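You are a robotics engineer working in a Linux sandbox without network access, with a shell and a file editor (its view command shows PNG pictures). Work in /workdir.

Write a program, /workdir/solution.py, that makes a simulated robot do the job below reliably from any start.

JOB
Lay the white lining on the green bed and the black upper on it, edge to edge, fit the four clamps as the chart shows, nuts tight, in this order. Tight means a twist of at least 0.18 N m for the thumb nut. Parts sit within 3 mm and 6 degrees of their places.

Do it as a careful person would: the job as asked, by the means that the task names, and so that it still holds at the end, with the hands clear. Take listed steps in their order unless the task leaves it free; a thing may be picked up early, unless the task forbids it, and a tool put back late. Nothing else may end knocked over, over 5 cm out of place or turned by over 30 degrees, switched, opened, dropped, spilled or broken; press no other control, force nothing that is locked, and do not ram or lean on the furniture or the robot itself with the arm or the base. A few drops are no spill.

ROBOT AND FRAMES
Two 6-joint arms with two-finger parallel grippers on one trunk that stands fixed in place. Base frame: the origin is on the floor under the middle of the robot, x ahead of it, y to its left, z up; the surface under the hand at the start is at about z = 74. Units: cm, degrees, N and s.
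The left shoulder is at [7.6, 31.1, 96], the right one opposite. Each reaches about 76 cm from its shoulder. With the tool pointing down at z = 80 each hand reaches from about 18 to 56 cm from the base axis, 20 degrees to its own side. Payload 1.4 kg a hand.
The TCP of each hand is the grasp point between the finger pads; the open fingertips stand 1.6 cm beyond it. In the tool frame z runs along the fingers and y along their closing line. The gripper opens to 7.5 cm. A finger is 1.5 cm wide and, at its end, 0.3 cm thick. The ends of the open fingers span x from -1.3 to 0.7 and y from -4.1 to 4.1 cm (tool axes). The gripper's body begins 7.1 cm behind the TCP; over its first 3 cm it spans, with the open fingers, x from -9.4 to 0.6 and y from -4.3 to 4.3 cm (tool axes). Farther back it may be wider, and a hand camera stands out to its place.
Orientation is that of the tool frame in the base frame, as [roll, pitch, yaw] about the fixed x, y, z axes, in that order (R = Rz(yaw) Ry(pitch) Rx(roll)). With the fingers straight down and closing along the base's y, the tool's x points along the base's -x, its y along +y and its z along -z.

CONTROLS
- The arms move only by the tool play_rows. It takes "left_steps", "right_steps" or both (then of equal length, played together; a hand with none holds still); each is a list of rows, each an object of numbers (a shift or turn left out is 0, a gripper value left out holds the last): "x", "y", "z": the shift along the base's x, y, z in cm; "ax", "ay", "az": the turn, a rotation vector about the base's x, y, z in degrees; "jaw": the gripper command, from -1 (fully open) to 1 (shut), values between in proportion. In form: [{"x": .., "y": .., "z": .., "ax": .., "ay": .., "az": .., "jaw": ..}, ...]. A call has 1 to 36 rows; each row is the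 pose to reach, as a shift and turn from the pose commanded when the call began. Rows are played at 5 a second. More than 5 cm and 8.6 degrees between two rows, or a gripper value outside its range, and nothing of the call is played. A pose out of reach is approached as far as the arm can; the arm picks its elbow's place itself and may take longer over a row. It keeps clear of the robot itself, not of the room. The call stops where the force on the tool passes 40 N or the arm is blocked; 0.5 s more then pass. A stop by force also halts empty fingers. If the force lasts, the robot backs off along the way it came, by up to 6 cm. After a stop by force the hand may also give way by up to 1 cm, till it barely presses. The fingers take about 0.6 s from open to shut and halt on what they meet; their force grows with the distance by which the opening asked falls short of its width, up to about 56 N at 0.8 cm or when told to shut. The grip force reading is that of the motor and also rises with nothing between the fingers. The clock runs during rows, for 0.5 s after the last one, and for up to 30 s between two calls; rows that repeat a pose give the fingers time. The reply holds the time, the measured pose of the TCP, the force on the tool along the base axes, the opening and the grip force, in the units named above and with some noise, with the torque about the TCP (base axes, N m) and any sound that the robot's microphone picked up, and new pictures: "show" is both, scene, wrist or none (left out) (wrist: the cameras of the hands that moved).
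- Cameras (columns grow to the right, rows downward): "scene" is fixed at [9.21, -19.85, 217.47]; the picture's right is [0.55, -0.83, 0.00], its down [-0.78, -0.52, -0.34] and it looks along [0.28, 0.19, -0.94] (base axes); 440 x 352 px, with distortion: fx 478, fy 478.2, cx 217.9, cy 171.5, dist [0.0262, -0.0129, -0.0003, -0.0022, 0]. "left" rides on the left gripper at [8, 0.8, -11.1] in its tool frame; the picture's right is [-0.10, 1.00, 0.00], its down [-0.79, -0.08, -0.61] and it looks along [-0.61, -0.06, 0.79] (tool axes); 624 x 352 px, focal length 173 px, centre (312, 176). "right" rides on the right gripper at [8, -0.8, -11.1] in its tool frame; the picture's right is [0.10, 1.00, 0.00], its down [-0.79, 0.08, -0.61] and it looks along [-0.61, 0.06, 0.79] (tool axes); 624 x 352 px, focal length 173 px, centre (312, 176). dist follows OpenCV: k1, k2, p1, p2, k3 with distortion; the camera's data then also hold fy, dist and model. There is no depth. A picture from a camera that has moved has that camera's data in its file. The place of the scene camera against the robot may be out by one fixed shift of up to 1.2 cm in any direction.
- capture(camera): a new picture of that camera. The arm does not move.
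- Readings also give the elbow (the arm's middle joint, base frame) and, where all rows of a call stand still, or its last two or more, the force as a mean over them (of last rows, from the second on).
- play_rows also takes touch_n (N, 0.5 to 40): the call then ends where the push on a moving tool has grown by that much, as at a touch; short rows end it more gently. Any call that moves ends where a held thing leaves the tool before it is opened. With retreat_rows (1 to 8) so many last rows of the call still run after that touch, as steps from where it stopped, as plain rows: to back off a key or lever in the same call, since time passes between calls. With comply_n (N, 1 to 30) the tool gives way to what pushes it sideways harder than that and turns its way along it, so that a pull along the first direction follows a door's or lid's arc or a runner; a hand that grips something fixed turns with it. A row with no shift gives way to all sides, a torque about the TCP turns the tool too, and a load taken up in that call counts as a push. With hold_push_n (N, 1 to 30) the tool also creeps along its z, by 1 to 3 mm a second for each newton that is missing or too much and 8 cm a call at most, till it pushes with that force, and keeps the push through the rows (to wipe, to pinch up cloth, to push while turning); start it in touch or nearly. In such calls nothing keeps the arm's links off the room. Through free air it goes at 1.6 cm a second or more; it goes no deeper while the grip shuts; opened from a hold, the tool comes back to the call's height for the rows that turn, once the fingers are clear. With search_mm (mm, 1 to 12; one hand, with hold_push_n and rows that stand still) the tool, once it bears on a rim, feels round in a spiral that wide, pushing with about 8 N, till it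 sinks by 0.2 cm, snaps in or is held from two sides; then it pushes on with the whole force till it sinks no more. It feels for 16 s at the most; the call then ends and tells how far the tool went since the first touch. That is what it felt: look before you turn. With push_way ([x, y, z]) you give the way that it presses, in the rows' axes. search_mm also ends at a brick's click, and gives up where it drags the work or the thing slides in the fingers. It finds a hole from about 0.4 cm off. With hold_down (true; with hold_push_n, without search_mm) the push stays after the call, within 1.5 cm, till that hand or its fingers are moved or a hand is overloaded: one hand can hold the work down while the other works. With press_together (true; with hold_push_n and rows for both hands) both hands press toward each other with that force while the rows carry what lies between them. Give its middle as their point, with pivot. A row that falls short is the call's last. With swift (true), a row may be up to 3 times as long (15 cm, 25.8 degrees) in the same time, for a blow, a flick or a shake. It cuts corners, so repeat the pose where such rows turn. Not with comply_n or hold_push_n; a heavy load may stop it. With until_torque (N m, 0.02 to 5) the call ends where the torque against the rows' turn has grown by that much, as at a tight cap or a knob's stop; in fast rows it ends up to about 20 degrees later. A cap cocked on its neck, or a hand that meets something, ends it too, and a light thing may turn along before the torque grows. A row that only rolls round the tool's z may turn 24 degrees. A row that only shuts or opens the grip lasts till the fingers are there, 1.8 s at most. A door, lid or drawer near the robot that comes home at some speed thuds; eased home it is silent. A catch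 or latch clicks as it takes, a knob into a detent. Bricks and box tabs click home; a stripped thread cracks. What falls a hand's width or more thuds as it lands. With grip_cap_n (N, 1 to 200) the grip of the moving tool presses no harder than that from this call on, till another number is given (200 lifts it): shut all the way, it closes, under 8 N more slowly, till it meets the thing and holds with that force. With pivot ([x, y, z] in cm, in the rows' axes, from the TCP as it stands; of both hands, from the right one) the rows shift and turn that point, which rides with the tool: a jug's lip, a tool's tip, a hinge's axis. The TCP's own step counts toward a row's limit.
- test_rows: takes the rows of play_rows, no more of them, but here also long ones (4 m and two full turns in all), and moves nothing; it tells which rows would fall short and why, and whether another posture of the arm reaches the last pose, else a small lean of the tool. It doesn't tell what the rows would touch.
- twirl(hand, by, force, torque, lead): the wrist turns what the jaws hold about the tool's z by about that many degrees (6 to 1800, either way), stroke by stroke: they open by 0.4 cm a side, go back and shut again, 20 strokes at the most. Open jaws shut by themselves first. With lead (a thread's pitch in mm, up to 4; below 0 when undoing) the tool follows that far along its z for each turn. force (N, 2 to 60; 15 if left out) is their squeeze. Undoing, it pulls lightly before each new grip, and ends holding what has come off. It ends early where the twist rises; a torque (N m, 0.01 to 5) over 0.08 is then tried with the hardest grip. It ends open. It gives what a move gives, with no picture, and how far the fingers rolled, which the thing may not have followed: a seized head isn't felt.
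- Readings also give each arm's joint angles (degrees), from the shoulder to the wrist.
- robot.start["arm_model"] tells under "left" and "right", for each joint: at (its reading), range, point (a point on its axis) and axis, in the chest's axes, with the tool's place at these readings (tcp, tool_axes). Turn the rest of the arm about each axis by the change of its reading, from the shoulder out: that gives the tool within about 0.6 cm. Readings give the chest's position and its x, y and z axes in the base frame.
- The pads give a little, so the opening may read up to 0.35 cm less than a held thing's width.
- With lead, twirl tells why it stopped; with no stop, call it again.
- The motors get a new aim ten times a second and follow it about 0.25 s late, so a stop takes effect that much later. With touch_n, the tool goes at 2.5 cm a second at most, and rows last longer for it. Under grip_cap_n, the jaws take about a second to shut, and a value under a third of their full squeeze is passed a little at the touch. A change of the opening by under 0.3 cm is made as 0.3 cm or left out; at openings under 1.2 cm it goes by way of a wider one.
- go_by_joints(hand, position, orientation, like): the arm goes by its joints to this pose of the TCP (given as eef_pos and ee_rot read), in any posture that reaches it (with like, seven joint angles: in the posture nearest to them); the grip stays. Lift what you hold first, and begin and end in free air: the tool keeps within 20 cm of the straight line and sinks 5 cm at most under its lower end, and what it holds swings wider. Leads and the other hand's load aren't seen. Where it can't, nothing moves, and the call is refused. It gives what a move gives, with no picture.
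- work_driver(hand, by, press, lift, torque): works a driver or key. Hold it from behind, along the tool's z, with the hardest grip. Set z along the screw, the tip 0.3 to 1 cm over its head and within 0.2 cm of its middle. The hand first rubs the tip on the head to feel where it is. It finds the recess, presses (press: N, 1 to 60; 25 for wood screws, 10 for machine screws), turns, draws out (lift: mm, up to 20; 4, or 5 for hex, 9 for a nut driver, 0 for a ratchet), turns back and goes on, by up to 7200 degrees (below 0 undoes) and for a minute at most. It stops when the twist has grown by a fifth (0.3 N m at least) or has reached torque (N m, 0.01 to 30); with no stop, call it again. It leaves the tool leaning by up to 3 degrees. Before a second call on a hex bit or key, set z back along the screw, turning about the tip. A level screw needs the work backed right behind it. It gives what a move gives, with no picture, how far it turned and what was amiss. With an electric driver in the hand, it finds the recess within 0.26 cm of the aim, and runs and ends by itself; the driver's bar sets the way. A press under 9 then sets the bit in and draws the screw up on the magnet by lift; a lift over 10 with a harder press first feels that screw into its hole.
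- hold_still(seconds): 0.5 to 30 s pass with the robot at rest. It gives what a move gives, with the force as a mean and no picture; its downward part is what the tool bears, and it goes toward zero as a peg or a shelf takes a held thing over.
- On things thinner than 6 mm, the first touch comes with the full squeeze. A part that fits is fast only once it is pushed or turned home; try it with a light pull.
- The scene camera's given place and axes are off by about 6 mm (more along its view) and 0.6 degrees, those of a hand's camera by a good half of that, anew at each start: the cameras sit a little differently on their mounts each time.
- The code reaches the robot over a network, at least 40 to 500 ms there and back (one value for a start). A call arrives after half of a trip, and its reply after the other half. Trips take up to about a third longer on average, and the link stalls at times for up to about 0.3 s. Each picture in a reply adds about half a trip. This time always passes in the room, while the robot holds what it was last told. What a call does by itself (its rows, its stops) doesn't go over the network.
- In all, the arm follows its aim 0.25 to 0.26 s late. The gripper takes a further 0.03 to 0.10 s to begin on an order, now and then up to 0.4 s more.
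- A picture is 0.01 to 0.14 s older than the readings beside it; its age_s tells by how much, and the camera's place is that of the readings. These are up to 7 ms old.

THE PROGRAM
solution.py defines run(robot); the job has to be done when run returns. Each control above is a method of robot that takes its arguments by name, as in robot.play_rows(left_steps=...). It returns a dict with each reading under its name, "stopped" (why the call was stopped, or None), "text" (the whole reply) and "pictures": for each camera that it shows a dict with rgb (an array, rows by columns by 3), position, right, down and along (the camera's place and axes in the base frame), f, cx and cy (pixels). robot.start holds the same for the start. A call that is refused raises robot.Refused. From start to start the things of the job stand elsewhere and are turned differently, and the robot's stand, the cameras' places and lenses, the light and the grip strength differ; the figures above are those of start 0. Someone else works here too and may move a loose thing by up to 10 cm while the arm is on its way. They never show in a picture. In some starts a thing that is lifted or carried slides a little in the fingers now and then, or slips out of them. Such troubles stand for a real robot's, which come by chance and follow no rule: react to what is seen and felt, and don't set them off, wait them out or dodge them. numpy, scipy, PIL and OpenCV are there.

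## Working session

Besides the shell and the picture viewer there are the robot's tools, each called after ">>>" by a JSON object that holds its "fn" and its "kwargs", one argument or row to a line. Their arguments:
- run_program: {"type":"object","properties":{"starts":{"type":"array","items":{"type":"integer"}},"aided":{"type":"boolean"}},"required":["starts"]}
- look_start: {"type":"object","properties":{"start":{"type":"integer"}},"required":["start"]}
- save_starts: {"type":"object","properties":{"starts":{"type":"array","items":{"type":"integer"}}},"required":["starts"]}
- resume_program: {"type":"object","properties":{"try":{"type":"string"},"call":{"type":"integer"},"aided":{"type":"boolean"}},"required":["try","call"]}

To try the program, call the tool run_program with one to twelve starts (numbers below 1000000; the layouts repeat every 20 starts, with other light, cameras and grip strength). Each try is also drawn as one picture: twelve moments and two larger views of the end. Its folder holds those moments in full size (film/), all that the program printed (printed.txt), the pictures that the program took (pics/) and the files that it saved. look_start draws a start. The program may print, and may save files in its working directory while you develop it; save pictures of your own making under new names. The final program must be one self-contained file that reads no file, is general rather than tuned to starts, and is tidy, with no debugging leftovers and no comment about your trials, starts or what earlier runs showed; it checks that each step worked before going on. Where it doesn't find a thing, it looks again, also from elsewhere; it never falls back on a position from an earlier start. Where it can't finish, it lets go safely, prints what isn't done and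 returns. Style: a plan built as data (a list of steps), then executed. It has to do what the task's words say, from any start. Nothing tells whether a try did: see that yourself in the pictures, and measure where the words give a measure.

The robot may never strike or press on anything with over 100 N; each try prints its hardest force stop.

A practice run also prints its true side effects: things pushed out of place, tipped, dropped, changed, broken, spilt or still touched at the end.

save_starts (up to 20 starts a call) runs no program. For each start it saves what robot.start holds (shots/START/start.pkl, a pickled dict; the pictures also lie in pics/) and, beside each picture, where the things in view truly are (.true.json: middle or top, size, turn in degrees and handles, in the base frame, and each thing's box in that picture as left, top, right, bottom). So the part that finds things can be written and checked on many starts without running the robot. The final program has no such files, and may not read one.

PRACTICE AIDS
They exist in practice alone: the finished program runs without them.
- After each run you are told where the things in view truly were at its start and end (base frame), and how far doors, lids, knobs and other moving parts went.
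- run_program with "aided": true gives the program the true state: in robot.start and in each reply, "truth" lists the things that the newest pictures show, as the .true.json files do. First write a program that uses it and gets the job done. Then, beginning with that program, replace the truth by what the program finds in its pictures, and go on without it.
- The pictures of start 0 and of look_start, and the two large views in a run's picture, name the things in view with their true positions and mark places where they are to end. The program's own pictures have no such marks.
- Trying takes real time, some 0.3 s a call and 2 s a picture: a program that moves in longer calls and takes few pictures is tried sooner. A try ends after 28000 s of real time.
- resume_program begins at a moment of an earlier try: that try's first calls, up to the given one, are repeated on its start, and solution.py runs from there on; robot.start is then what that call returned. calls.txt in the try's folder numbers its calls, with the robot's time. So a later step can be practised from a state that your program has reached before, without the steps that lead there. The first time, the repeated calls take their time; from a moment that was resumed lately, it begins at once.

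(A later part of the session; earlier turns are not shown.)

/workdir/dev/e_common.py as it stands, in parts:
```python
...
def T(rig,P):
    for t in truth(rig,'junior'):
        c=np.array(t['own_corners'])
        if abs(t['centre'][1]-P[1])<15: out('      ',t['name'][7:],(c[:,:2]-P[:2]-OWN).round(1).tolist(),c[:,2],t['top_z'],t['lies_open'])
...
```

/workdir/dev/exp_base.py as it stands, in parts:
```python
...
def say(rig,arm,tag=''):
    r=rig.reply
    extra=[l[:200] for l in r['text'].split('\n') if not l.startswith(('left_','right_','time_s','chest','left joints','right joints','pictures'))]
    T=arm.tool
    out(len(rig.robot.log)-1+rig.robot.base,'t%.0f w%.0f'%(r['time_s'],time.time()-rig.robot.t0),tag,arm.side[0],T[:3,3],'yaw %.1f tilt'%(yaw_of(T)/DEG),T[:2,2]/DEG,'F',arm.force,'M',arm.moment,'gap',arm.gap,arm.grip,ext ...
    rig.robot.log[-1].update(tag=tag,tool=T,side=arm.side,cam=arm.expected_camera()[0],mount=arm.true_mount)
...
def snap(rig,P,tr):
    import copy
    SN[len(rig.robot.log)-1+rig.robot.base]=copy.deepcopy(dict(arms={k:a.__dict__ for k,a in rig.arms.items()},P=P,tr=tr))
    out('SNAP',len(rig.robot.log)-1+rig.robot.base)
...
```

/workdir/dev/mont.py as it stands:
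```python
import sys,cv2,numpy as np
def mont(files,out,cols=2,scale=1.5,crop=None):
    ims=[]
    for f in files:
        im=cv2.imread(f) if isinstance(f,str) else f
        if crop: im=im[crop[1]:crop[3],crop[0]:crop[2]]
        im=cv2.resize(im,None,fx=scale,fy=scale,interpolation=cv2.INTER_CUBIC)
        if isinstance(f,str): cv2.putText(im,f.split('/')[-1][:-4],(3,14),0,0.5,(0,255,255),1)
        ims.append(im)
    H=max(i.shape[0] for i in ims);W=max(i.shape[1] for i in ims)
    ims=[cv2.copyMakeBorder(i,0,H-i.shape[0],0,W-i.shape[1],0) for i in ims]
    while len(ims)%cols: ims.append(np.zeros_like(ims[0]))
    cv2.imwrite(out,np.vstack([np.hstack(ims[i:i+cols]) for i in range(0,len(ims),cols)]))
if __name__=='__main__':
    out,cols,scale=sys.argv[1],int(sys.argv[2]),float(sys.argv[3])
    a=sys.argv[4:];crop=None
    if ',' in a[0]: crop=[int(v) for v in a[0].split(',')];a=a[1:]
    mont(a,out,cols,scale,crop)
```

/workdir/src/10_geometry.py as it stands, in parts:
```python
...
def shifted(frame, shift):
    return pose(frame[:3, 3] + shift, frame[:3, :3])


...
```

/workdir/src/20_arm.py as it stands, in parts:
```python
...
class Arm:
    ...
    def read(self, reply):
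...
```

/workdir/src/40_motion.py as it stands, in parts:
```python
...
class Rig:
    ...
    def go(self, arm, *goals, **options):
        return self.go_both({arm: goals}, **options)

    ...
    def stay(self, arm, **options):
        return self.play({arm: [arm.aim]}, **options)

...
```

```bash
cd /workdir; cat src/30_vision.py src/40_motion.py; ls src dev runs
```

```text
# ---------------------------------------------------------------- pictures

def hand_solids(gap):
    """Convex point sets in the tool frame that make up the hand as its camera sees it."""
    finger = np.vstack([FINGER, [(-5.5, 0, -5.3), (0.7, 0, -5.3), (0.7, 2.6, -6.6)]])
    finger = finger + [0, gap / 2, 0]
    body = [(x, y, z) for x in (-9, 0.9) for y in (-5.0, 5.0) for z in (-5.9, -12)]
    return [finger, finger * [1, -1, 1], np.array(body)]


class View:
    """A hand camera's picture, with the camera's pose as far as it is known."""

    def __init__(self, picture, camera, covariance, mount, gap):
        self.rgb = picture["rgb"].astype(np.float32)
        self.focal = picture["f"]
        self.centre = np.array([picture["cx"], picture["cy"]], float)
        self.camera, self.covariance, self.mount, self.gap = camera, covariance, mount, gap
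        red, green, blue = cv2.split(self.rgb)
        warm = (red + green) / 2 - blue
        self.channels = {
            "green": green - (red + blue) / 2,
            "dark": -(red + green + blue) / 3,
            "warm": warm,
            "steel": cv2.GaussianBlur(warm, (0, 0), 0.7),
            "red": red - (green + blue) / 2,
            "pale": red,
        }
        self.hidden = np.zeros(red.shape, np.uint8)
        for solid in hand_solids(gap):
            self.hide(solid, mount)

    @property
    def tool(self):
        return self.camera @ inverse(self.mount)

    def hide(self, solid, camera=None, border=3):
        """Leaves the part of the picture that a convex solid covers out of all searches."""
        pixels, depth = self.project(solid, camera)
        if depth.min() > 0.3:
            hull = cv2.convexHull(np.round(np.clip(pixels, -4000, 4000)).astype(np.int32))
            cv2.fillConvexPoly(self.hidden, hull, 1)
            cv2.polylines(self.hidden, [hull], True, 1, 2 * border)

    def project(self, points, camera=None):
        local = apply(inverse(self.camera if camera is None else camera), points)
        depth = local[..., 2:]
        return local[..., :2] / np.maximum(depth, 0.05) * self.focal + self.centre, depth[..., 0]

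    def on_plane(self, pixels, z):
        """Where the rays through these pixels meet a level plane; nan where they don't."""
        flat = (np.asarray(pixels, float) - self.centre) / self.focal
        rays = np.concatenate([flat, np.ones(flat.shape[:-1] + (1,))], -1) @ self.camera[:3, :3].T
        reach = (z - self.camera[2, 3]) / np.where(rays[..., 2:] < -0.05, rays[..., 2:], np.nan)
        return self.camera[:3, 3] + rays * reach

    def shows(self, pixels, masked=True):
        height, width = self.hidden.shape
        inside = ((pixels > 3) & (pixels < [width - 4, height - 4])).all(-1)
        if not masked:
            return inside
        index = np.clip(np.round(pixels), 0, [width - 1, height - 1]).astype(int)
        return inside & (self.hidden[index[..., 1], index[..., 0]] == 0)

    @staticmethod
    def sample(image, pixels):
        grid = np.ascontiguousarray(pixels, np.float32).reshape(len(pixels), -1, 2)
        values = cv2.remap(image, grid, None, cv2.INTER_LINEAR, borderMode=cv2.BORDER_REPLICATE)
        return values.reshape(pixels.shape[:-1] + image.shape[2:])

    def edges(self, channel, pixels, normals, reach):
        """Along each outward normal, where the channel falls most steeply, and how steeply."""
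        runs = np.arange(-reach - 2, reach + 2.01, 0.5)
        across = np.column_stack([-normals[:, 1], normals[:, 0]])
        profile = sum(self.sample(self.channels[channel], (pixels + k * across)[:, None]
                                  + runs[None, :, None] * normals[:, None]) for k in (-1, 0, 1))
        fall = ndimage.gaussian_filter1d(profile / 3, 1.6, axis=1, order=1) * -2
        best = fall[:, 4:-4].argmax(1) + 4
        before, peak, after = (fall[np.arange(len(best)), best + k] for k in (-1, 0, 1))
        fine = 0.5 * (before - after) / np.minimum(before - 2 * peak + after, -1e-6)
        offsets = runs[best] + 0.5 * np.clip(fine, -1, 1)
        return offsets, np.where((peak >= before) & (peak >= after), peak, 0)

    def blobs(self, mask, least):
        """The outlines of the mask's larger patches, largest first."""
        mask = (mask & (self.hidden == 0)).astype(np.uint8)
        contours = cv2.findContours(mask, cv2.RETR_EXTERNAL, cv2.CHAIN_APPROX_NONE)[0]
        contours = [c for c in contours if cv2.contourArea(c) >= least]
        return [c[:, 0].astype(float) for c in sorted(contours, key=cv2.contourArea)[::-1]]


LEAST_FALL = {"green": 3.0, "dark": 7.0, "warm": 2.5, "steel": 1.2, "red": 6.0, "pale": 7.0}
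EDGE_NOISE = 0.6


class Body:
    """A rigid thing whose outline is sought in a picture.

    Its outline is a function of the eye's position in the body's frame that gives points and
    tangents, running counterclockwise round the thing as the eye sees it. The spread says how
    far its pose may be off, by a step in world axes; without one it is fixed.
    """

    def __init__(self, frame, outline, channel, spread=None, masked=True, check=None):
        self.frame = self.expected = frame
        self.outline, self.channel, self.masked, self.check = outline, channel, masked, check
        self.spread = None if spread is None else np.maximum(spread, 1e-5)
        self.in_view = self.matched = 0

    def measure(self, view, reach):
        """Finds the outline's edges near where they are expected."""
        self.points, tangents = self.outline(apply(inverse(self.frame), view.camera[:3, 3]))
        world = apply(self.frame, self.points)
        pixels, depth = view.project(world)
        ahead = view.project(apply(self.frame, self.points + 0.02 * tangents))[0] - pixels
        self.normals = unit(np.column_stack([-ahead[:, 1], ahead[:, 0]]))
        self.visible = (depth > 3) & view.shows(pixels, self.masked)
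        pixels = np.where(self.visible[:, None], pixels, 0)
        offsets, fall = view.edges(self.channel, pixels, self.normals, reach)
        self.found = pixels + offsets[:, None] * self.normals
        self.good = (self.visible & (fall > LEAST_FALL[self.channel])
                     & view.shows(self.found, self.masked))
        if self.check:
            self.good &= self.check(view, self.found, self.normals)

    def linearise(self, view):
        """Each edge's miss in pixels, with its slopes by the camera's step and by the body's."""
        world = apply(self.frame, self.points[self.good])
        pixels, depth = view.project(world)
        normals = self.normals[self.good]
        misses = ((self.found[self.good] - pixels) * normals).sum(1)
        inward = -((pixels - view.centre) * normals).sum(1)
        slopes = np.column_stack([normals * view.focal, inward]) / depth[:, None]
        slopes = slopes @ view.camera[:3, :3].T
        by_camera = -np.hstack([slopes, cross(world - view.camera[:3, 3], slopes)])
        by_body = np.hstack([slopes, cross(world - self.frame[:3, 3], slopes)])
        self.in_view, self.matched = self.visible.sum(), (np.abs(misses) < 1.0).sum()
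        return misses, by_camera, by_body

    @property
    def match(self):
        return self.matched / max(self.in_view, 1)


def fit(view, bodies, reaches, move_camera=True):
    """Moves the camera and the loose bodies till their outlines lie on the picture's edges.

    Returns what the picture alone says of the camera: a pose and its information matrix.
    """
    loose = [body for body in bodies if body.spread is not None]
    size = 6 + 6 * len(loose)
    expected = view.camera
    prior = np.linalg.inv(view.covariance) if move_camera else 1e10 * np.eye(6)
    for reach in reaches:
        for body in bodies:
            body.measure(view, reach)
        for _ in range(3):
            normal, pull = np.zeros((size, size)), np.zeros(size)
            for body in bodies:
                misses, by_camera, by_body = body.linearise(view)
                slopes = np.zeros((len(misses), size))
                slopes[:, :6] = by_camera
                if body in loose:
                    own = slice(6 + 6 * loose.index(body), 12 + 6 * loose.index(body))
                    slopes[:, own] = by_body
                    normal[own, own] += np.diag(body.spread ** -2.0)
                    pull[own] += difference(body.expected, body.frame) / body.spread ** 2
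                scale = max(0.5, reach / 4)
                weights = 1 / (1 + (misses / scale) ** 2) / max(EDGE_NOISE, scale) ** 2
                normal += slopes.T @ (slopes * weights[:, None])
                pull += slopes.T @ (misses * weights)
            seen = (normal.copy(), pull.copy(), view.camera)
            normal[:6, :6] += prior
            pull[:6] += prior @ difference(expected, view.camera)
            step = np.linalg.solve(normal, pull)
            view.camera = nudged(view.camera, step[:6])
            for k, body in enumerate(loose):
                body.frame = nudged(body.frame, step[6 + 6 * k:12 + 6 * k])
    if move_camera:
        view.covariance = np.linalg.inv(normal)[:6, :6]
    normal, pull, camera = seen
    share = normal[:6, 6:] @ np.linalg.inv(normal[6:, 6:])
    information = normal[:6, :6] - share @ normal[6:, :6]
    damping = np.diag([1.0] * 3 + [400.0] * 3)
    step = np.linalg.solve(information + damping, pull[:6] - share @ pull[6:])
    return nudged(camera, step), information


def flat_outline(polygon, spacing, far_only=False):
    """A polygon lying flat. On its near side a thick thing shows its wall, so that may be left."""
    points, tangents = (at_height(part, 0) for part in along_edges(polygon, spacing, 0.6))

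    def outline(eye):
        if not far_only:
            return points, tangents
        far = cross(points - eye, tangents)[:, 2] > 0
        return points[far], tangents[far]
    return outline


def finger_outline(gap):
    points, tangents = [], []
    for first, count in ((0, 16), (1, 4), (3, 8), (4, 12)):
        side = FINGER[first + 1] - FINGER[first]
        points += [FINGER[first] + side * k for k in np.linspace(0.15, 0.88, count)]
        tangents += [-unit(side)] * count
    points = np.array(points) + [0, gap / 2, 0]
    mirror = np.array([1, -1, 1])
    both = np.vstack([points, points * mirror]), np.vstack([tangents, tangents * -mirror])
    return lambda eye: both


BED_OUTLINE = flat_outline(BED, 0.6)
PLATE_OUTLINE = flat_outline(PLATE, 1.2, far_only=True)
CLOTH_OUTLINE = flat_outline(CLOTH, 0.6)


def flat_spread(shift, yaw):
    return np.array([shift, shift, 0.01, 0, 0, yaw])


def match_outline(polygon, points, guesses):
    """The place at which the polygon best fits points of its outline, and the share that fit."""
    model = along_edges(polygon, 0.2)[0]
    best = (None, 0.0)
    for place in guesses:
        place = np.array(place, float)
        for limit in np.geomspace(6, 0.6, 14):
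            local = apply(inverse(flat_pose(place, 0)), at_height(points, 0))[:, :2]
            gaps = np.linalg.norm(local[:, None] - model, axis=2)
            near, gaps = model[gaps.argmin(1)], gaps.min(1)
            weights = 1 / (1 + (gaps / limit) ** 2) ** 2
            middles = [np.average(p, 0, weights) for p in (near, points)]
            spin = ((near - middles[0]).T * weights) @ (points - middles[1])
            yaw = np.arctan2(spin[0, 1] - spin[1, 0], spin[0, 0] + spin[1, 1])
            place = np.r_[middles[1] - turn([0, 0, yaw])[:2, :2] @ middles[0], yaw]
        share = np.mean(1 / (1 + (gaps / 0.6) ** 2))
        if share > best[1]:
            best = (place, share)
    return best


def find_flat(view, mask, polygon, z):
    """The place of a flat thing of this outline among the mask's patches, or None."""
    area = cv2.contourArea(polygon.astype(np.float32))
    middle = along_edges(polygon, 0.2)[0].mean(0)
    best = (None, 0.55)
    for contour in view.blobs(mask, 400)[:6]:
        points = view.on_plane(contour, z)[:, :2]
        if np.isnan(points).any():
            continue
        if not 0.45 * area < cv2.contourArea(points.astype(np.float32)) < 1.5 * area:
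            continue
        free = ~view.sample(cv2.dilate(view.hidden, np.ones((5, 5))), contour).astype(bool)
        free &= view.shows(contour)
        if free.sum() < 60:
            continue
        centre = along_edges(points, 0.3)[0].mean(0)
        guesses = [np.r_[centre - turn([0, 0, yaw])[:2, :2] @ middle, yaw]
                   for yaw in np.arange(8) * np.pi / 4]
        points = points[free]
        found = match_outline(polygon, points[::1 + len(points) // 90], guesses)
        if found[1] > best[1]:
            best = found
    return best[0]


def green_mask(view):
    red, green, blue = cv2.split(cv2.GaussianBlur(view.rgb, (0, 0), 1.0))
    return (green > 1.18 * red + 2) & (green > 1.18 * blue + 2)


# ---------------------------------------------------------------- motion

MOST_ROWS = 36
WRIST, LEVEL_WRIST = [3, 4, 5], [0, 3, 5]


class Trouble(Exception):
    """A step can't be carried out."""


def jaw_for(gap):
    return float(np.clip(1 - 2 * gap / FULL_GAP, -1, 1))


def row_to(aim, start, gap):
    step = difference(aim, start) / np.r_[1, 1, 1, DEG, DEG, DEG]
    row = dict(zip(("x", "y", "z", "ax", "ay", "az"), map(float, step)))
    return row if gap is None else dict(row, jaw=jaw_for(gap))


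def between(first, last, stride, swing=7 * DEG):
    """Poses on the straight way from first (left out) to last."""
    step = difference(last, first)
    count = int(np.ceil(max(np.linalg.norm(step[:3]) / stride,
                            np.linalg.norm(step[3:]) / swing, 1)))
    return [nudged(first, step * (k + 1) / count) for k in range(count)]


class Rig:
    """Both arms, moved in true poses."""

    def __init__(self, robot):
        self.robot = robot
        self.arms = {side: Arm(robot.start, side) for side in SIDES}
        self.reply = robot.start

    def read(self, reply, disturbed=()):
        self.reply = reply
        for arm in self.arms.values():
            if arm in disturbed:
                arm.lose_aim(reply)
            else:
                arm.read(reply)

    def play(self, tracks, gap=None, hold=0, show="none", **options):
        """Plays for each arm a list of aims, as its motors read them. True if all were reached."""
        length = max(len(aims) for aims in tracks.values()) + hold
        tracks = {arm: aims + aims[-1:] * (length - len(aims)) for arm, aims in tracks.items()}
        for first in range(0, length, MOST_ROWS):
            for arm, aims in tracks.items():
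                options[arm.side + "_steps"] = [
                    row_to(aim, arm.aim, gap) for aim in aims[first:first + MOST_ROWS]]
                arm.aim = aims[:first + MOST_ROWS][-1]
            last = first + MOST_ROWS >= length
            reply = self.robot.play_rows(show=show if last else "none", **options)
            short = bool(reply["stopped"]) or "out of reach" in reply["text"]
            self.read(reply, tracks if short else ())
            if short:
                return False
            if "hold_push_n" in options:
                for arm in tracks:
                    arm.follow_push(options["hold_push_n"])
        return True

    def route(self, arm, goals, stride):
        """Aims that lead through the goals on straight lines, each ahead by its joints' lag.

        Also gives how far each joint runs after its last reversal.
        """
        joints, lag, last = arm.joints, arm.lag, arm.tool
        aims, runs = [arm.aim], np.zeros(6)
        for goal in goals:
            for tool in between(last, goal, stride):
                ahead, reached = arm.solve(tool, joints)
                if not reached or arm.margin(ahead) < DEG:
                    raise Trouble("the %s arm can't reach %s" % (arm.side, tool[:3, 3].round()))
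                step = ahead - joints
                runs = np.where(runs * step > 0, runs + step, step)
                wanted = np.sign(step) * arm.friction(ahead)
                stuck = (np.abs(runs) < 0.6 * DEG) & (lag * wanted > wanted ** 2)
                share = np.clip(np.abs(runs) / (0.12 * DEG), 0, 1) * ~stuck
                lag = lag + share * (wanted - lag)
                joints = ahead
                aims += between(aims[-1], arm.chain(joints + lag)[0], 4.9, 8.4 * DEG)
            last = goal
        return aims[1:], runs

    def go_both(self, goals, stride=3.5, pressing=False, hold=1, **options):
        routes = {arm: self.route(arm, poses, stride) for arm, poses in goals.items()}
        arrived = self.play({arm: aims for arm, (aims, _) in routes.items()}, hold=hold, **options)
        if arrived and not pressing:
            for arm, (_, runs) in routes.items():
                arm.infer_aim(runs)
        return arrived

    def go(self, arm, *goals, **options):
        return self.go_both({arm: goals}, **options)

    def trim(self, arm, goal, held=np.eye(4), joints=WRIST, within=0.07, tries=5, **options):
        """Sets a frame on the hand over its goal with three light joints; the rest stay stuck."""
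        for attempt in range(tries + 1):
            tool, points, axes = arm.true_chain(arm.joints, arm.play)
            frame = tool @ held
            miss = difference(goal, frame)[[0, 1, 5]]
            if np.hypot(*miss[:2]) < within and abs(miss[2]) < within / 9:
                return True
            if attempt == tries:
                return False
            slopes = np.hstack([cross(axes, frame[:3, 3] - points), axes])[:, [0, 1, 5]]
            step = np.zeros(6)
            step[joints] = np.linalg.solve(slopes[joints].T, miss)
            step *= np.linalg.norm(slopes * [1, 1, 9], axis=1) * np.abs(step) > 0.6 * within
            way = np.sign(step)
            slack = np.maximum(arm.friction(arm.joints) - way * arm.lag, 0)
            aim = arm.chain(arm.joints + arm.lag + step + way * slack)[0]
            self.play({arm: between(arm.aim, aim, 0.6)}, **options)

    def stay(self, arm, **options):
        return self.play({arm: [arm.aim]}, **options)

    def view(self, arm):
        picture = self.reply["pictures"].get(arm.side)
        if picture is None:
            picture = self.robot.capture(camera=arm.side)["pictures"][arm.side]
        return View(picture, *arm.expected_camera(), arm.true_mount, arm.gap)

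    def see_fingers(self, arm, view):
        """Learns from the fingers in this view where the camera sits on the hand."""
        world = view.camera, view.covariance
        view.camera, view.covariance = arm.true_mount, arm.covariance[MOUNT, MOUNT]
        fingers = Body(np.eye(4), finger_outline(arm.gap), "dark", masked=False)
        mount, information = fit(view, [fingers], (3, 2.5) if arm.finger_sightings else (12, 8, 4, 2.5))
        view.camera, view.covariance = world
        if fingers.match > 0.7:
            floor = np.diag([0.04 ** 2] * 3 + [(0.3 * DEG) ** 2] * 3)
            weight = information @ np.linalg.inv(np.eye(6) + floor @ information)
            arm.finger_sightings.append((mount, weight))
            arm.calibrate()
dev:
C49.npy
__pycache__
ba.pkl
ba.py
e1.py
e2.py
e3.py
e4.py
e5.py
e6.py
e_common.py
exp_base.py
fingers.py
fingers2.py
fric.py
geo0.py
kcal.py
kcal2.py
kin0.py
lib0.py
mont.py
resume.txt
studs.py

runs:
002_start1
003_start1
004_start1
005_start1
005_start14
006_start0
007_start0
008_start0
009_start0
010_start0
011_start0
012_start0
013_start0
014_start0

src:
10_geometry.py
20_arm.py
30_vision.py
40_motion.py
```

```bash
cd /workdir; cat dev/exp_base.py dev/e_common.py dev/e6.py; cat build.py; cat dev/resume.txt
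```

```text
import pickle, time
np.set_printoptions(precision=2,suppress=True,linewidth=200)
def out(*a):
    with open('out.txt','a') as f: print(*a,file=f)
class Logged:
    def __init__(s,robot):
        s._r=robot;s.base=0;s.start=robot.start;s.Refused=robot.Refused;s.log=[dict(name='start',kw={},r=robot.start)];s.t0=time.time()
    def __getattr__(s,name):
        f=getattr(s._r,name)
        def g(**kw):
            r=f(**kw);s.log.append(dict(name=name,kw=kw,r=r,wall=time.time()-s.t0));return r
        return g
def say(rig,arm,tag=''):
    r=rig.reply
    extra=[l[:200] for l in r['text'].split('\n') if not l.startswith(('left_','right_','time_s','chest','left joints','right joints','pictures'))]
    T=arm.tool
    out(len(rig.robot.log)-1+rig.robot.base,'t%.0f w%.0f'%(r['time_s'],time.time()-rig.robot.t0),tag,arm.side[0],T[:3,3],'yaw %.1f tilt'%(yaw_of(T)/DEG),T[:2,2]/DEG,'F',arm.force,'M',arm.moment,'gap',arm.gap,arm.grip,extra or '')
    rig.robot.log[-1].update(tag=tag,tool=T,side=arm.side,cam=arm.expected_camera()[0],mount=arm.true_mount)
def truth(rig,name):
    return [t for t in rig.reply.get('truth',[]) if name in t['name']]
def see_pallet(rig,arm,P,first=False,extra=()):
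    v=rig.view(arm)
    if len(arm.finger_sightings)<4 and arm.gap>7: rig.see_fingers(arm,v);v=rig.view(arm)
    if first:
        pl=find_flat(v,green_mask(v),BED,BED_Z);v.camera=flat_pose(P,0)@inverse(flat_pose(pl,0))@v.camera
    b=[Body(flat_pose(P,BED_Z),BED_OUTLINE,'green'),Body(flat_pose(P,PLATE_Z),PLATE_OUTLINE,'steel')]
    C0=v.camera;cov=v.covariance
    fit(v,b[:1],(10,6,4) if first or len(arm.sightings)<3 else (4,));v.covariance=cov
    C,inf=fit(v,b+list(extra),(3,2.5))
    arm.sightings.append((arm.joints,arm.play,C,inf));arm.calibrate()
    d=difference(v.camera,C0);out('   seen',d[:3],d[3:]/DEG,[(int(x.matched),int(x.in_view)) for x in b])
    return v
def prelude(robot):
    robot=Logged(robot);rig=Rig(robot);L,R=rig.arms['left'],rig.arms['right']
    tr={t['name']:t for t in robot.start['truth']}
    c=tr['junior lining']['centre'];P=np.array([c[0]+2.5,c[1]-31.48,0])
    rig.go_both({a:[tool_pose([30,a.sign*36,96],0)] for a in(L,R)})
    for a in(L,R):
        for k,(x,y,z,yaw,pi) in enumerate([(0,12,93,0,0),(-3,8,85,-70,0),(-2,10,84,20,15)]):
            rig.go(a,tool_pose([P[0]+x,P[1]+a.sign*y,z],a.sign*yaw*DEG,pi*DEG),hold=1,show='wrist');say(rig,a,'cal');see_pallet(rig,a,P,k==0)
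        rig.go(a,tool_pose([30,a.sign*36,90],0))
        out(a.errors[ZERO]/DEG,a.errors[BASE][:3],a.errors[MOUNT][:3])
    return robot,rig,L,R,P,tr
SN={}
def snap(rig,P,tr):
    import copy
    SN[len(rig.robot.log)-1+rig.robot.base]=copy.deepcopy(dict(arms={k:a.__dict__ for k,a in rig.arms.items()},P=P,tr=tr))
    out('SNAP',len(rig.robot.log)-1+rig.robot.base)
def run(robot):
    import traceback
    if robot.start['time_s']>1:
        tr_,call=open('/workdir/dev/resume.txt').read().split()
        st=pickle.load(open('/workdir/runs/%s/snaps.pkl'%tr_,'rb'))[int(call)]
        robot=Logged(robot);robot.base=int(call);rig=Rig.__new__(Rig);rig.robot=robot;rig.reply=robot.start;rig.arms={}
        for k,d in st['arms'].items():
            rig.arms[k]=Arm.__new__(Arm);rig.arms[k].__dict__.update(d)
        L,R,P,tr=rig.arms['left'],rig.arms['right'],st['P'],st['tr']
    else:
        robot,rig,L,R,P,tr=prelude(robot);snap(rig,P,tr)
    try: experiment(robot,rig,L,R,P,tr)
    except Exception: print(traceback.format_exc()[-500:])
    pickle.dump(robot.log,open('log.pkl','wb'));pickle.dump(SN,open('snaps.pkl','wb'))

OWN=np.array([(9.3,-10.9),(9.3,10.9),(-8.8,4.8),(-8.8,-4.8)])
def T(rig,P):
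    for t in truth(rig,'junior'):
        c=np.array(t['own_corners'])
        if abs(t['centre'][1]-P[1])<15: out('      ',t['name'][7:],(c[:,:2]-P[:2]-OWN).round(1).tolist(),c[:,2],t['top_z'],t['lies_open'])
def cloth_place(rig,name):
    c=np.array(truth(rig,name)[0]['own_corners'])[:,:2];m=OWN.mean(0);s=(OWN-m).T@(c-c.mean(0))
    yaw=np.arctan2(s[0,1]-s[1,0],s[0,0]+s[1,1]);return np.r_[c.mean(0)-turn([0,0,yaw])[:2,:2]@m,yaw]
TIPS=pose([0.3,0,TIP])

def heel(rig,name):
    c=np.array(truth(rig,name)[0]['own_corners'])[:2,:2];d=c[1]-c[0]
    return flat_pose([*c.mean(0),np.arctan2(-d[0],d[1])],0)@pose([-9.3,0,0])
def experiment(robot,rig,L,R,P,tr):
    a=R;yaw=90*DEG;gap=4.0;xp=-7.0;push=6
    c=np.array(tr['junior upper']['centre']);F=flat_pose([c[0]-1,c[1],0],TABLE_Z)
    def at(x,z,tilt=0): return a.eased(F@nudged(tool_pose([x,0,z],yaw),np.r_[0,0,0,0,-tilt*DEG,0])@pose([0,0,-TIP]))
    rig.go(a,at(xp,3),at(xp,0.6),gap=gap);say(rig,a,'above')
    rig.stay(a,hold=7,hold_push_n=push);say(rig,a,'push')
    rig.stay(a,hold=2,hold_push_n=push,gap=0,show='wrist');say(rig,a,'pinch');T(rig,c-[1,0,0])
    xf=xp+gap/2;H=10.5-xf
    rig.go(a,at(xp,2),at(xp+5,10,20),at(10,H+2.5,35),hold=1);say(rig,a,'lift')
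    F=flat_pose(P,BED_Z+0.2);C=np.eye(4)
    for k in range(4):
        rig.go(a,at(10.5,H+1.2,35),hold=3,show='wrist' if k==0 else 'none');say(rig,a,'over')
        if k==0: T(rig,P);snap(rig,P,tr)
        rig.go(a,at(10,H-1,35),at(6,H-4,32),at(1.5,H-5.5,30),stride=1.2,show='wrist');say(rig,a,'taut %s'%difference(at(1.5,H-5.5,30),a.tool)[:3]);T(rig,P)
        rig.go(a,at(xf+0.8,2,20),at(xf-0.2,1.0,15),stride=1.2,show='wrist');say(rig,a,'down');T(rig,P);snap(rig,P,tr)
        U,Lg=heel(rig,'upper'),heel(rig,'lining');e=place_of(inverse(Lg@pose([9.3,0,0]))@U@pose([9.3,0,0]));out('   REL',e[:2],e[2]/DEG)
        if k==3:break
        rig.go(a,at(xf+2,4,25),at(5,H-4,32),at(10,H,35),stride=2.5)
        F=Lg@inverse(U)@F
    g=a.aim;aims=[shifted(g,[-k*gap/2/5,0,0]) for k in range(1,6)]
    rows=[row_to(x,a.aim,(k+1)*gap/5) for k,x in enumerate(aims)]
    a.aim=aims[-1];rig.read(robot.play_rows(right_steps=rows,show='wrist'));say(rig,a,'open');T(rig,P)
    rig.go(a,shifted(a.tool,[0,0,3]),at(0,10),show='wrist');say(rig,a,'look');T(rig,P);snap(rig,P,tr)
import sys,glob
parts=sorted(glob.glob('/workdir/src/*.py'))
if len(sys.argv)>1 and sys.argv[1]!='final':
    parts=[p for p in parts if p.split('/')[-1]<sys.argv[1]]+sys.argv[2:]
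open('/workdir/solution.py','w').write(''.join(open(p).read() for p in parts))
012_start0 48
```

```bash
cd /workdir; python3 build.py 50 dev/exp_base.py dev/e_common.py dev/e6.py; echo "012_start0 48" > dev/resume.txt; cat runs/014_start0/out.txt | cut -c1-260
```

```text
49 t101 w6 above r [ 31.97 -31.98  76.24] yaw 89.5 tilt [-0.48  0.42] F [-1.4 -0.4  4.3] M [ 0.    0.07 -0.03] gap 4.01 0.0 
50 t103 w13 push r [ 32.05 -32.01  75.88] yaw 89.5 tilt [-0.38  0.32] F [-2.11 -0.4   9.23] M [0.12 0.   0.08] gap 3.98 0.1 
51 t109 w36 pinch r [ 32.74 -32.11  75.91] yaw 90.2 tilt [ 0.91 -0.96] F [-1.15  0.06 10.43] M [ 0.25  0.03 -0.02] gap 0.38 15.5 
       upper [[-1.4, -0.3], [-1.0, -0.7], [-0.0, -1.0], [-0.4, 1.0]] [74.2 74.2 74.5 74.2] 75.4 1.0
52 t112 w45 lift r [ 48.23 -31.77  92.71] yaw 90.4 tilt [32.43  0.25] F [-2.6  0.5  0.3] M [0.03 0.14 0.04] gap 0.36 13.9 
53 t115 w56 over r [52.28 -0.5  92.96] yaw 90.3 tilt [32.65  0.1 ] F [-6.69 -7.69 -2.51] M [0.09 0.02 0.08] gap 0.36 13.7 
       lining [[-0.2, -0.5], [-0.5, -0.0], [-0.1, -0.9], [0.1, -0.1]] [75.2 75.2 75.2 75.2] 75.9 1.0
       upper [[1.7, 2.0], [3.5, -0.8], [17.2, -1.3], [16.0, 2.1]] [76.1 77.3 89.6 90.1] 92.4 0.35
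SNAP 53
54 t118 w66 taut [-0.04  0.2  -0.1 ] r [43.44 -0.68 86.78] yaw 89.8 tilt [28.86  0.  ] F [ 5.4  7.5 -1.3] M [-0.12  0.06  0.04] gap 0.36 14.2 
       lining [[-0.2, -0.5], [-0.5, -0.0], [-0.1, -0.9], [0.1, -0.1]] [75.2 75.2 75.2 75.2] 75.9 1.0
       upper [[1.2, -1.0], [2.3, -0.4], [8.3, -1.4], [7.2, 1.6]] [75.  75.1 83.6 84.2] 86.2 0.82
55 t121 w75 down r [37.54 -0.26 78.39] yaw 89.6 tilt [16.47  0.26] F [-4.1 -5.7  2.9] M [ 0.07 -0.16  0.  ] gap 0.36 14.4 
       lining [[-0.3, -0.5], [-0.5, -0.1], [-0.2, -0.8], [-0.1, -0.2]] [75.2 75.2 75.2 75.2] 75.3 1.0
       upper [[-0.4, -0.9], [1.2, -1.4], [2.6, -1.2], [1.5, 1.2]] [75.5 75.5 75.4 76.1] 77.9 1.0
SNAP 55
   REL [ 0.79 -0.86] -4.812004741036355
57 t126 w88 over r [51.27  0.25 93.24] yaw 88.1 tilt [41.67  8.79] F [5.76 6.07 0.1 ] M [0.01 0.13 0.01] gap 0.36 13.3 
58 t129 w98 taut [0.09 0.2  0.16] r [42.45 -0.59 86.53] yaw 85.1 tilt [40.4  11.85] F [ 3.9  4.1 -2.2] M [-0.09  0.1   0.12] gap 0.36 13.7 
       lining [[-0.2, -0.5], [-0.5, -0.1], [-0.2, -0.8], [-0.0, -0.1]] [75.2 75.2 75.2 75.2] 75.7 1.0
       upper [[3.2, 2.4], [-1.0, 2.3], [7.6, -1.3], [7.3, 2.0]] [74.7 75.5 84.  83. ] 86.3 0.81
59 t131 w106 down r [36.46 -1.09 78.1 ] yaw 86.8 tilt [31.26 16.35] F [ 2.   3.3 -1.9] M [-0.15 -0.02 -0.02] gap 0.36 14.3 
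       lining [[-0.3, -0.5], [-0.5, -0.1], [-0.2, -0.8], [-0.1, -0.2]] [75.2 75.2 75.2 75.2] 75.3 1.0
       upper [[1.1, 2.0], [-1.9, 1.7], [1.4, -1.3], [2.2, 0.8]] [75.5 75.4 75.9 75.8] 78.1 1.0
SNAP 59
   REL [0.02 2.15] 7.427307580825569
61 t136 w118 over r [51.25 -1.62 93.13] yaw 87.3 tilt [32.81 -1.03] F [-6.22 -6.17 -1.39] M [-0.01 -0.07 -0.01] gap 0.36 13.8 
62 t139 w127 taut [ 0.01  0.09 -0.08] r [42.37 -1.44 86.77] yaw 87.1 tilt [28.7  -1.21] F [4.3 3.5 0.7] M [-0.12  0.02  0.02] gap 0.36 13.6 
       lining [[-0.3, -0.5], [-0.5, -0.1], [-0.2, -0.8], [-0.0, -0.2]] [75.2 75.2 75.2 75.2] 75.7 1.0
       upper [[-0.5, -2.8], [2.3, -2.3], [7.5, -2.2], [6.1, 0.9]] [75.3 75.  83.7 84.4] 86.1 0.81
63 t142 w137 down r [36.47 -0.9  78.29] yaw 87.1 tilt [16.3  -0.71] F [-3.  -3.8  1.6] M [ 0.05 -0.1   0.03] gap 0.36 13.9 
       lining [[-0.3, -0.5], [-0.5, -0.1], [-0.3, -0.8], [-0.1, -0.2]] [75.2 75.2 75.2 75.2] 75.3 1.0
       upper [[-2.2, -2.0], [0.7, -3.0], [2.2, -2.0], [0.6, 0.7]] [77.9 75.5 75.4 76. ] 77.9 0.98
SNAP 63
   REL [-0.37 -2.2 ] -8.453352230387804
65 t147 w151 over r [51.36  0.26 93.17] yaw 85.5 tilt [44.32 11.05] F [ 5.45  5.42 -0.67] M [-0.08  0.07 -0.07] gap 0.36 13.0 
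66 t150 w161 taut [0.11 0.13 0.11] r [42.48 -0.6  86.58] yaw 85.9 tilt [40.45 12.55] F [ 1.   0.5 -2.6] M [0.04 0.   0.07] gap 0.36 13.2 
       lining [[-0.3, -0.5], [-0.5, -0.1], [-0.2, -0.8], [-0.1, -0.1]] [75.2 75.2 75.2 75.2] 75.7 1.0
       upper [[3.1, 1.9], [-0.6, 2.0], [7.7, -1.3], [7.5, 2.0]] [74.7 75.4 84.  83.1] 86.3 0.79
67 t153 w172 down r [36.42 -1.17 78.22] yaw 85.5 tilt [33.99 19.14] F [0.1 1.2 2.9] M [-0.11 -0.06  0.  ] gap 0.36 13.6 
       lining [[-0.3, -0.5], [-0.6, -0.1], [-0.3, -0.8], [-0.1, -0.2]] [75.2 75.2 75.2 75.2] 75.3 1.0
       upper [[1.3, 1.9], [-1.8, 1.8], [1.6, -1.4], [2.5, 1.1]] [75.4 75.5 76.  75.5] 78.3 1.0
SNAP 67
   REL [0.23 2.15] 7.35588218922789
68 t154 w179 open r [35.26 -1.01 78.25] yaw 84.0 tilt [34.94 19.71] F [ 3.7  3.1 -0.6] M [-0.1   0.04  0.08] gap 4.01 0.1 
       lining [[-1.0, -0.5], [-0.8, -0.2], [-0.8, -0.4], [-0.8, -0.1]] [75.2 75.2 75.2 75.2] 75.4 1.0
       upper [[1.3, 1.8], [-2.1, 1.7], [-0.1, -1.4], [1.5, -0.1]] [75.4 75.4 77.4 76.6] 78.2 1.0
69 t156 w183 look r [41.89 -0.45 87.25] yaw 83.3 tilt [34.05 28.11] F [-0.4  0.9 -3.1] M [ 0.07 -0.08 -0.1 ] gap 4.03 0.1 
       lining [[-1.0, -0.5], [-0.8, -0.2], [-0.7, -0.4], [-0.8, -0.1]] [75.2 75.2 75.2 75.2] 75.4 1.0
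       upper [[1.3, 1.8], [-2.0, 1.7], [-0.1, -1.4], [1.5, -0.1]] [75.4 75.4 77.4 76.7] 78.3 1.0
SNAP 69
```

>>> {"fn": "resume_program", "kwargs": {
  "try": "012_start0",
  "call": 48,
  "aided": true
}}

```text
start 0: the program ran to its end; ended at 155 s after 21 calls; force stops 0; side effects: none; picture: runs/015_start0/film.png
truly, at the start (base frame, cm): junior lining middle [40.2, 31.0, 74.1], its own corners [[48.5, 20.1, 74.1], [48.5, 41.9, 74.1], [30.4, 35.8, 74.1], [30.4, 26.2, 74.1]], 100% lying open; junior upper middle [40.2, -32.0, 74.2], its own corners [[48.5, -42.9, 74.2], [48.5, -21.1, 74.2], [30.4, -27.2, 74.2], [30.4, -36.8, 74.2]], 100% lying open; finger clamp middle [55.5, 37.9, 74.8], turned -83.0 degrees; finger clamp middle [68.3, 33.4, 74.8], turned -142.0 degrees; finger clamp middle [62.4, 7.2, 74.8], turned 144.0 degrees; finger clamp middle [54.7, 21.6, 74.8], turned -54.0 degrees; thumb nut middle [55.5, -23.7, 74.7], turned -59.0 degrees; thumb nut middle [59.7, -44.7, 74.7], turned -146.0 degrees; thumb nut middle [64.9, -9.4, 74.7], turned -104.0 degrees; thumb nut middle [52.1, -35.3, 74.7], turned 144.0 degrees
truly, at the end (base frame, cm): junior lining middle [42.7, -1.0, 75.2], its own corners [[51.0, -11.9, 75.2], [50.7, 10.2, 75.2], [32.9, 3.4, 75.2], [33.1, -5.7, 75.2]], 100% lying open; junior upper middle [42.9, -1.3, 75.6], its own corners [[51.4, -11.9, 75.5], [50.8, 9.8, 75.5], [33.2, 3.0, 75.7], [33.2, -6.2, 75.8]], 100% lying open; finger clamp middle [55.5, 37.9, 74.8], turned -83.0 degrees; finger clamp middle [68.3, 33.4, 74.8], turned -142.0 degrees; finger clamp middle [62.4, 7.2, 74.8], turned 144.0 degrees; finger clamp middle [54.7, 21.6, 74.8], turned -54.0 degrees; thumb nut middle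 [55.5, -23.7, 74.7], turned -59.0 degrees; thumb nut middle [59.7, -44.7, 74.7], turned -146.0 degrees; thumb nut middle [64.9, -9.4, 74.7], turned -104.0 degrees; thumb nut middle [52.1, -35.3, 74.7], turned 144.0 degrees; chart middle [78.1, 4.1, 87.3], turned -90.0 degrees
```

```bash
cd /workdir; cat runs/015_start0/out.txt | cut -c1-220; ls runs/015_start0/pics
```

```text
49 t101 w6 above r [ 31.97 -31.98  76.24] yaw 89.5 tilt [-0.48  0.42] F [-1.4 -0.4  4.3] M [ 0.    0.07 -0.03] gap 4.01 0.0 
50 t103 w13 push r [ 32.05 -32.01  75.88] yaw 89.5 tilt [-0.38  0.32] F [-2.11 -0.4   9.23] M [0.12 0.   0.08] gap 3.98 0.1 
51 t109 w36 pinch r [ 32.74 -32.11  75.91] yaw 90.2 tilt [ 0.91 -0.96] F [-1.15  0.06 10.41] M [ 0.25  0.03 -0.02] gap 0.38 15.5 
       upper [[-1.4, -0.3], [-1.0, -0.7], [-0.0, -1.0], [-0.4, 1.0]] [74.2 74.2 74.5 74.2] 75.4 1.0
52 t112 w47 lift r [ 48.18 -31.79  92.67] yaw 90.5 tilt [32.27  0.31] F [-4.7  0.  -1.9] M [0.06 0.03 0.03] gap 0.36 13.9 
53 t115 w61 over r [52.34 -0.42 93.03] yaw 90.2 tilt [32.74  0.27] F [-4.36 -5.16 -1.34] M [0.1  0.01 0.07] gap 0.36 13.7 
       lining [[-0.2, -0.5], [-0.5, -0.0], [-0.1, -0.9], [0.1, -0.1]] [75.2 75.2 75.2 75.2] 75.9 1.0
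       upper [[1.8, 2.0], [3.5, -0.7], [17.3, -1.2], [16.0, 2.2]] [76.2 77.4 89.6 90.2] 92.4 0.34
SNAP 53
54 t118 w74 taut [-0.09  0.23 -0.11] r [43.49 -0.71 86.79] yaw 89.8 tilt [28.92 -0.52] F [ 4.1  5.5 -1.5] M [-0.09  0.02  0.05] gap 0.36 14.2 
       lining [[-0.2, -0.5], [-0.5, -0.0], [-0.1, -0.9], [0.1, -0.1]] [75.2 75.2 75.2 75.2] 75.9 1.0
       upper [[1.1, -1.1], [2.4, -0.6], [8.4, -1.5], [7.2, 1.6]] [75.  75.  83.6 84.2] 86.2 0.81
55 t121 w90 down r [37.58 -0.31 78.38] yaw 89.6 tilt [16.56  0.06] F [-2.2 -3.3  2.4] M [ 0.06 -0.15 -0.01] gap 0.36 14.3 
       lining [[-0.3, -0.4], [-0.5, -0.0], [-0.2, -0.8], [-0.1, -0.2]] [75.2 75.2 75.2 75.2] 75.3 1.0
       upper [[-0.5, -1.1], [1.3, -1.6], [2.7, -1.3], [1.5, 1.2]] [75.5 75.4 75.4 76.2] 77.9 1.0
SNAP 55
   REL [ 0.79 -1.16] -5.346584188054776
57 t125 w107 over r [51.3   0.43 93.19] yaw 95.1 tilt [32.57  2.78] F [ 5.59  5.91 -0.14] M [-0.11  0.05 -0.16] gap 0.36 13.4 
58 t128 w120 taut [-0.17  0.17 -0.15] r [42.69 -0.34 86.83] yaw 95.0 tilt [28.63  2.73] F [ 4.5  5.1 -1.4] M [-0.03  0.03  0.06] gap 0.36 13.9 
       lining [[-0.2, -0.5], [-0.5, -0.0], [-0.2, -0.8], [-0.0, -0.1]] [75.2 75.2 75.2 75.2] 75.7 1.0
       upper [[1.1, -0.1], [0.7, 0.5], [7.3, -1.4], [6.7, 1.6]] [75.  75.  83.9 84.4] 86.3 0.82
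59 t131 w139 down r [36.67 -0.59 78.32] yaw 95.2 tilt [16.31  1.54] F [-1.1 -1.9  1.1] M [ 0.01 -0.15  0.01] gap 0.36 14.2 
       lining [[-0.3, -0.5], [-0.5, -0.0], [-0.2, -0.8], [-0.1, -0.2]] [75.2 75.2 75.2 75.2] 75.3 1.0
       upper [[-0.3, -0.0], [-0.6, -0.5], [1.5, -1.8], [1.0, 0.7]] [75.5 75.5 75.4 76.1] 77.8 1.0
SNAP 59
   REL [-0.05  0.  ] 0.29307973874824345
61 t135 w158 over r [51.26  0.56 93.13] yaw 95.5 tilt [32.49  2.85] F [-7.48 -7.37 -1.59] M [ 0.08  0.02 -0.05] gap 0.36 13.8 
62 t138 w171 taut [0.09 0.16 0.02] r [42.48 -0.29 86.67] yaw 95.0 tilt [28.4   2.43] F [2.9 0.3 1.1] M [-0.05  0.15  0.1 ] gap 0.36 13.7 
       lining [[-0.3, -0.5], [-0.5, -0.0], [-0.2, -0.8], [-0.0, -0.2]] [75.2 75.2 75.2 75.2] 75.7 1.0
       upper [[0.9, -0.3], [0.8, 0.4], [7.1, -1.3], [6.5, 1.7]] [75.  75.  83.7 84.2] 86.1 0.81
63 t141 w186 down r [36.68 -0.46 78.32] yaw 94.8 tilt [16.12  1.53] F [-4.8 -6.8  2.1] M [ 0.12 -0.1   0.07] gap 0.36 13.9 
       lining [[-0.3, -0.5], [-0.6, -0.0], [-0.3, -0.8], [-0.1, -0.2]] [75.2 75.2 75.2 75.2] 75.3 1.0
       upper [[-0.5, -0.2], [-0.3, -0.6], [1.7, -1.7], [0.9, 0.9]] [75.5 75.5 75.4 76.2] 77.8 1.0
SNAP 63
   REL [ 0.05 -0.15] -1.3062077309565363
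65 t146 w204 over r [51.12  0.8  93.35] yaw 96.5 tilt [32.14  3.63] F [-2.09 -1.2  -3.63] M [ 0.03 -0.03 -0.05] gap 0.36 13.2 
66 t148 w217 taut [0.06 0.21 0.03] r [42.44 -0.4  86.66] yaw 96.3 tilt [28.31  3.17] F [ 3.5  4.1 -1.1] M [-0.04  0.07  0.05] gap 0.36 13.4 
       lining [[-0.3, -0.5], [-0.5, -0.0], [-0.2, -0.8], [-0.1, -0.2]] [75.2 75.2 75.2 75.2] 75.7 1.0
       upper [[0.8, -0.5], [0.8, 0.3], [7.0, -1.5], [6.5, 1.6]] [75.  75.  83.6 84.2] 86.0 0.82
67 t151 w228 down r [36.64 -0.68 78.38] yaw 96.1 tilt [16.06  1.93] F [-2.8 -3.7  2.4] M [ 0.04 -0.18  0.03] gap 0.36 13.8 
       lining [[-0.4, -0.5], [-0.6, -0.0], [-0.3, -0.8], [-0.2, -0.2]] [75.2 75.2 75.2 75.2] 75.3 1.0
       upper [[-0.5, -0.3], [-0.5, -0.7], [1.7, -1.9], [1.0, 0.7]] [75.5 75.5 75.4 76. ] 77.8 1.0
SNAP 67
   REL [-0.   -0.25] -0.5138497163541422
68 t153 w236 open r [34.69 -1.17 77.48] yaw 95.9 tilt [14.48  0.65] F [ 5.2  5.3 -0.4] M [-0.02  0.15  0.1 ] gap 4.03 0.1 
       lining [[-1.0, -0.5], [-1.3, -0.2], [-1.0, -0.9], [-0.9, -0.4]] [75.2 75.2 75.2 75.2] 75.5 1.0
       upper [[-0.5, -0.6], [-1.0, -0.6], [0.1, -1.8], [0.3, -0.1]] [75.5 75.5 75.6 76. ] 77.4 1.0
69 t154 w242 look r [41.59 -0.29 86.69] yaw 96.3 tilt [-0.07 -0.05] F [-7.  -6.4 -0.8] M [ 0.02 -0.12 -0.03] gap 4.03 0.1 
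       lining [[-1.0, -0.5], [-1.3, -0.2], [-1.0, -0.9], [-0.8, -0.4]] [75.2 75.2 75.2 75.2] 75.6 1.0
       upper [[-0.6, -0.5], [-1.2, -0.6], [-0.7, -1.3], [-0.7, -0.9]] [75.5 75.5 75.7 75.8] 76.3 1.0
SNAP 69
073_right.json
073_right.png
076_right.json
076_right.png
078_right.json
078_right.png
079_right.json
079_right.png
083_right.json
083_right.png
085_right.json
085_right.png
089_right.json
089_right.png
090_right.json
090_right.png
094_right.json
094_right.png
095_right.json
095_right.png
096_right.json
096_right.png
098_right.json
098_right.png
```

```bash
cd /workdir; cat > dev/e7.py <<'EOF'

def experiment(robot,rig,L,R,P,tr):
    a=R
    V=open('/workdir/dev/variant.txt').read().strip()
    if V=='A':
        rig.stay(a,hold=2,gap=1.5);say(rig,a,'open');
        rig.stay(a,hold=1,gap=1.5,show='wrist');T(rig,P)
        rig.go(a,shifted(a.tool,[0,0,3]),shifted(a.tool,[2,0,10]),stride=1.0,show='wrist');say(rig,a,'look');T(rig,P);snap(rig,P,tr)
    if V=='B':
        for g in (1.2,2,3,4.5):
            rig.stay(a,hold=1,gap=g,show='wrist');say(rig,a,'open');T(rig,P)
        rig.go(a,shifted(a.tool,[0,0,3]),shifted(a.tool,[2,0,10]),stride=1.0,show='wrist');say(rig,a,'look');T(rig,P);snap(rig,P,tr)
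EOF
python3 build.py 50 dev/exp_base.py dev/e_common.py dev/e7.py; echo "015_start0 67" > dev/resume.txt; echo A > dev/variant.txt; python3 dev/mont.py v/m.png 2 1 runs/015_start0/pics/0{94,95,96,98}_right.png
```

```text
(no output)
```

>>> {"fn": "resume_program", "kwargs": {
  "try": "015_start0",
  "call": 67,
  "aided": true
}}

```text
start 0: the program ran to its end; ended at 157 s after 3 calls; force stops 0; side effects: none; picture: runs/016_start0/film.png
truly, at the start (base frame, cm): junior lining middle [40.2, 31.0, 74.1], its own corners [[48.5, 20.1, 74.1], [48.5, 41.9, 74.1], [30.4, 35.8, 74.1], [30.4, 26.2, 74.1]], 100% lying open; junior upper middle [40.2, -32.0, 74.2], its own corners [[48.5, -42.9, 74.2], [48.5, -21.1, 74.2], [30.4, -27.2, 74.2], [30.4, -36.8, 74.2]], 100% lying open; finger clamp middle [55.5, 37.9, 74.8], turned -83.0 degrees; finger clamp middle [68.3, 33.4, 74.8], turned -142.0 degrees; finger clamp middle [62.4, 7.2, 74.8], turned 144.0 degrees; finger clamp middle [54.7, 21.6, 74.8], turned -54.0 degrees; thumb nut middle [55.5, -23.7, 74.7], turned -59.0 degrees; thumb nut middle [59.7, -44.7, 74.7], turned -146.0 degrees; thumb nut middle [64.9, -9.4, 74.7], turned -104.0 degrees; thumb nut middle [52.1, -35.3, 74.7], turned 144.0 degrees
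truly, at the end (base frame, cm): junior lining middle [43.4, -0.9, 75.2], its own corners [[51.6, -11.9, 75.2], [51.4, 10.3, 75.2], [33.6, 3.5, 75.2], [33.8, -5.5, 75.2]], 100% lying open; junior upper middle [43.6, -1.0, 75.5], its own corners [[51.8, -11.9, 75.5], [51.9, 10.0, 75.5], [34.0, 3.6, 75.6], [33.8, -5.6, 75.7]], 100% lying open; finger clamp middle [55.5, 37.9, 74.8], turned -83.0 degrees; finger clamp middle [68.3, 33.4, 74.8], turned -142.0 degrees; finger clamp middle [62.4, 7.2, 74.8], turned 144.0 degrees; finger clamp middle [54.7, 21.6, 74.8], turned -54.0 degrees; thumb nut middle [55.5, -23.7, 74.7], turned -59.0 degrees; thumb nut middle [59.7, -44.7, 74.7], turned -146.0 degrees; thumb nut middle [64.9, -9.4, 74.7], turned -104.0 degrees; thumb nut middle [52.1, -35.3, 74.7], turned 144.0 degrees; chart middle [78.1, 4.1, 87.3], turned -90.0 degrees
```

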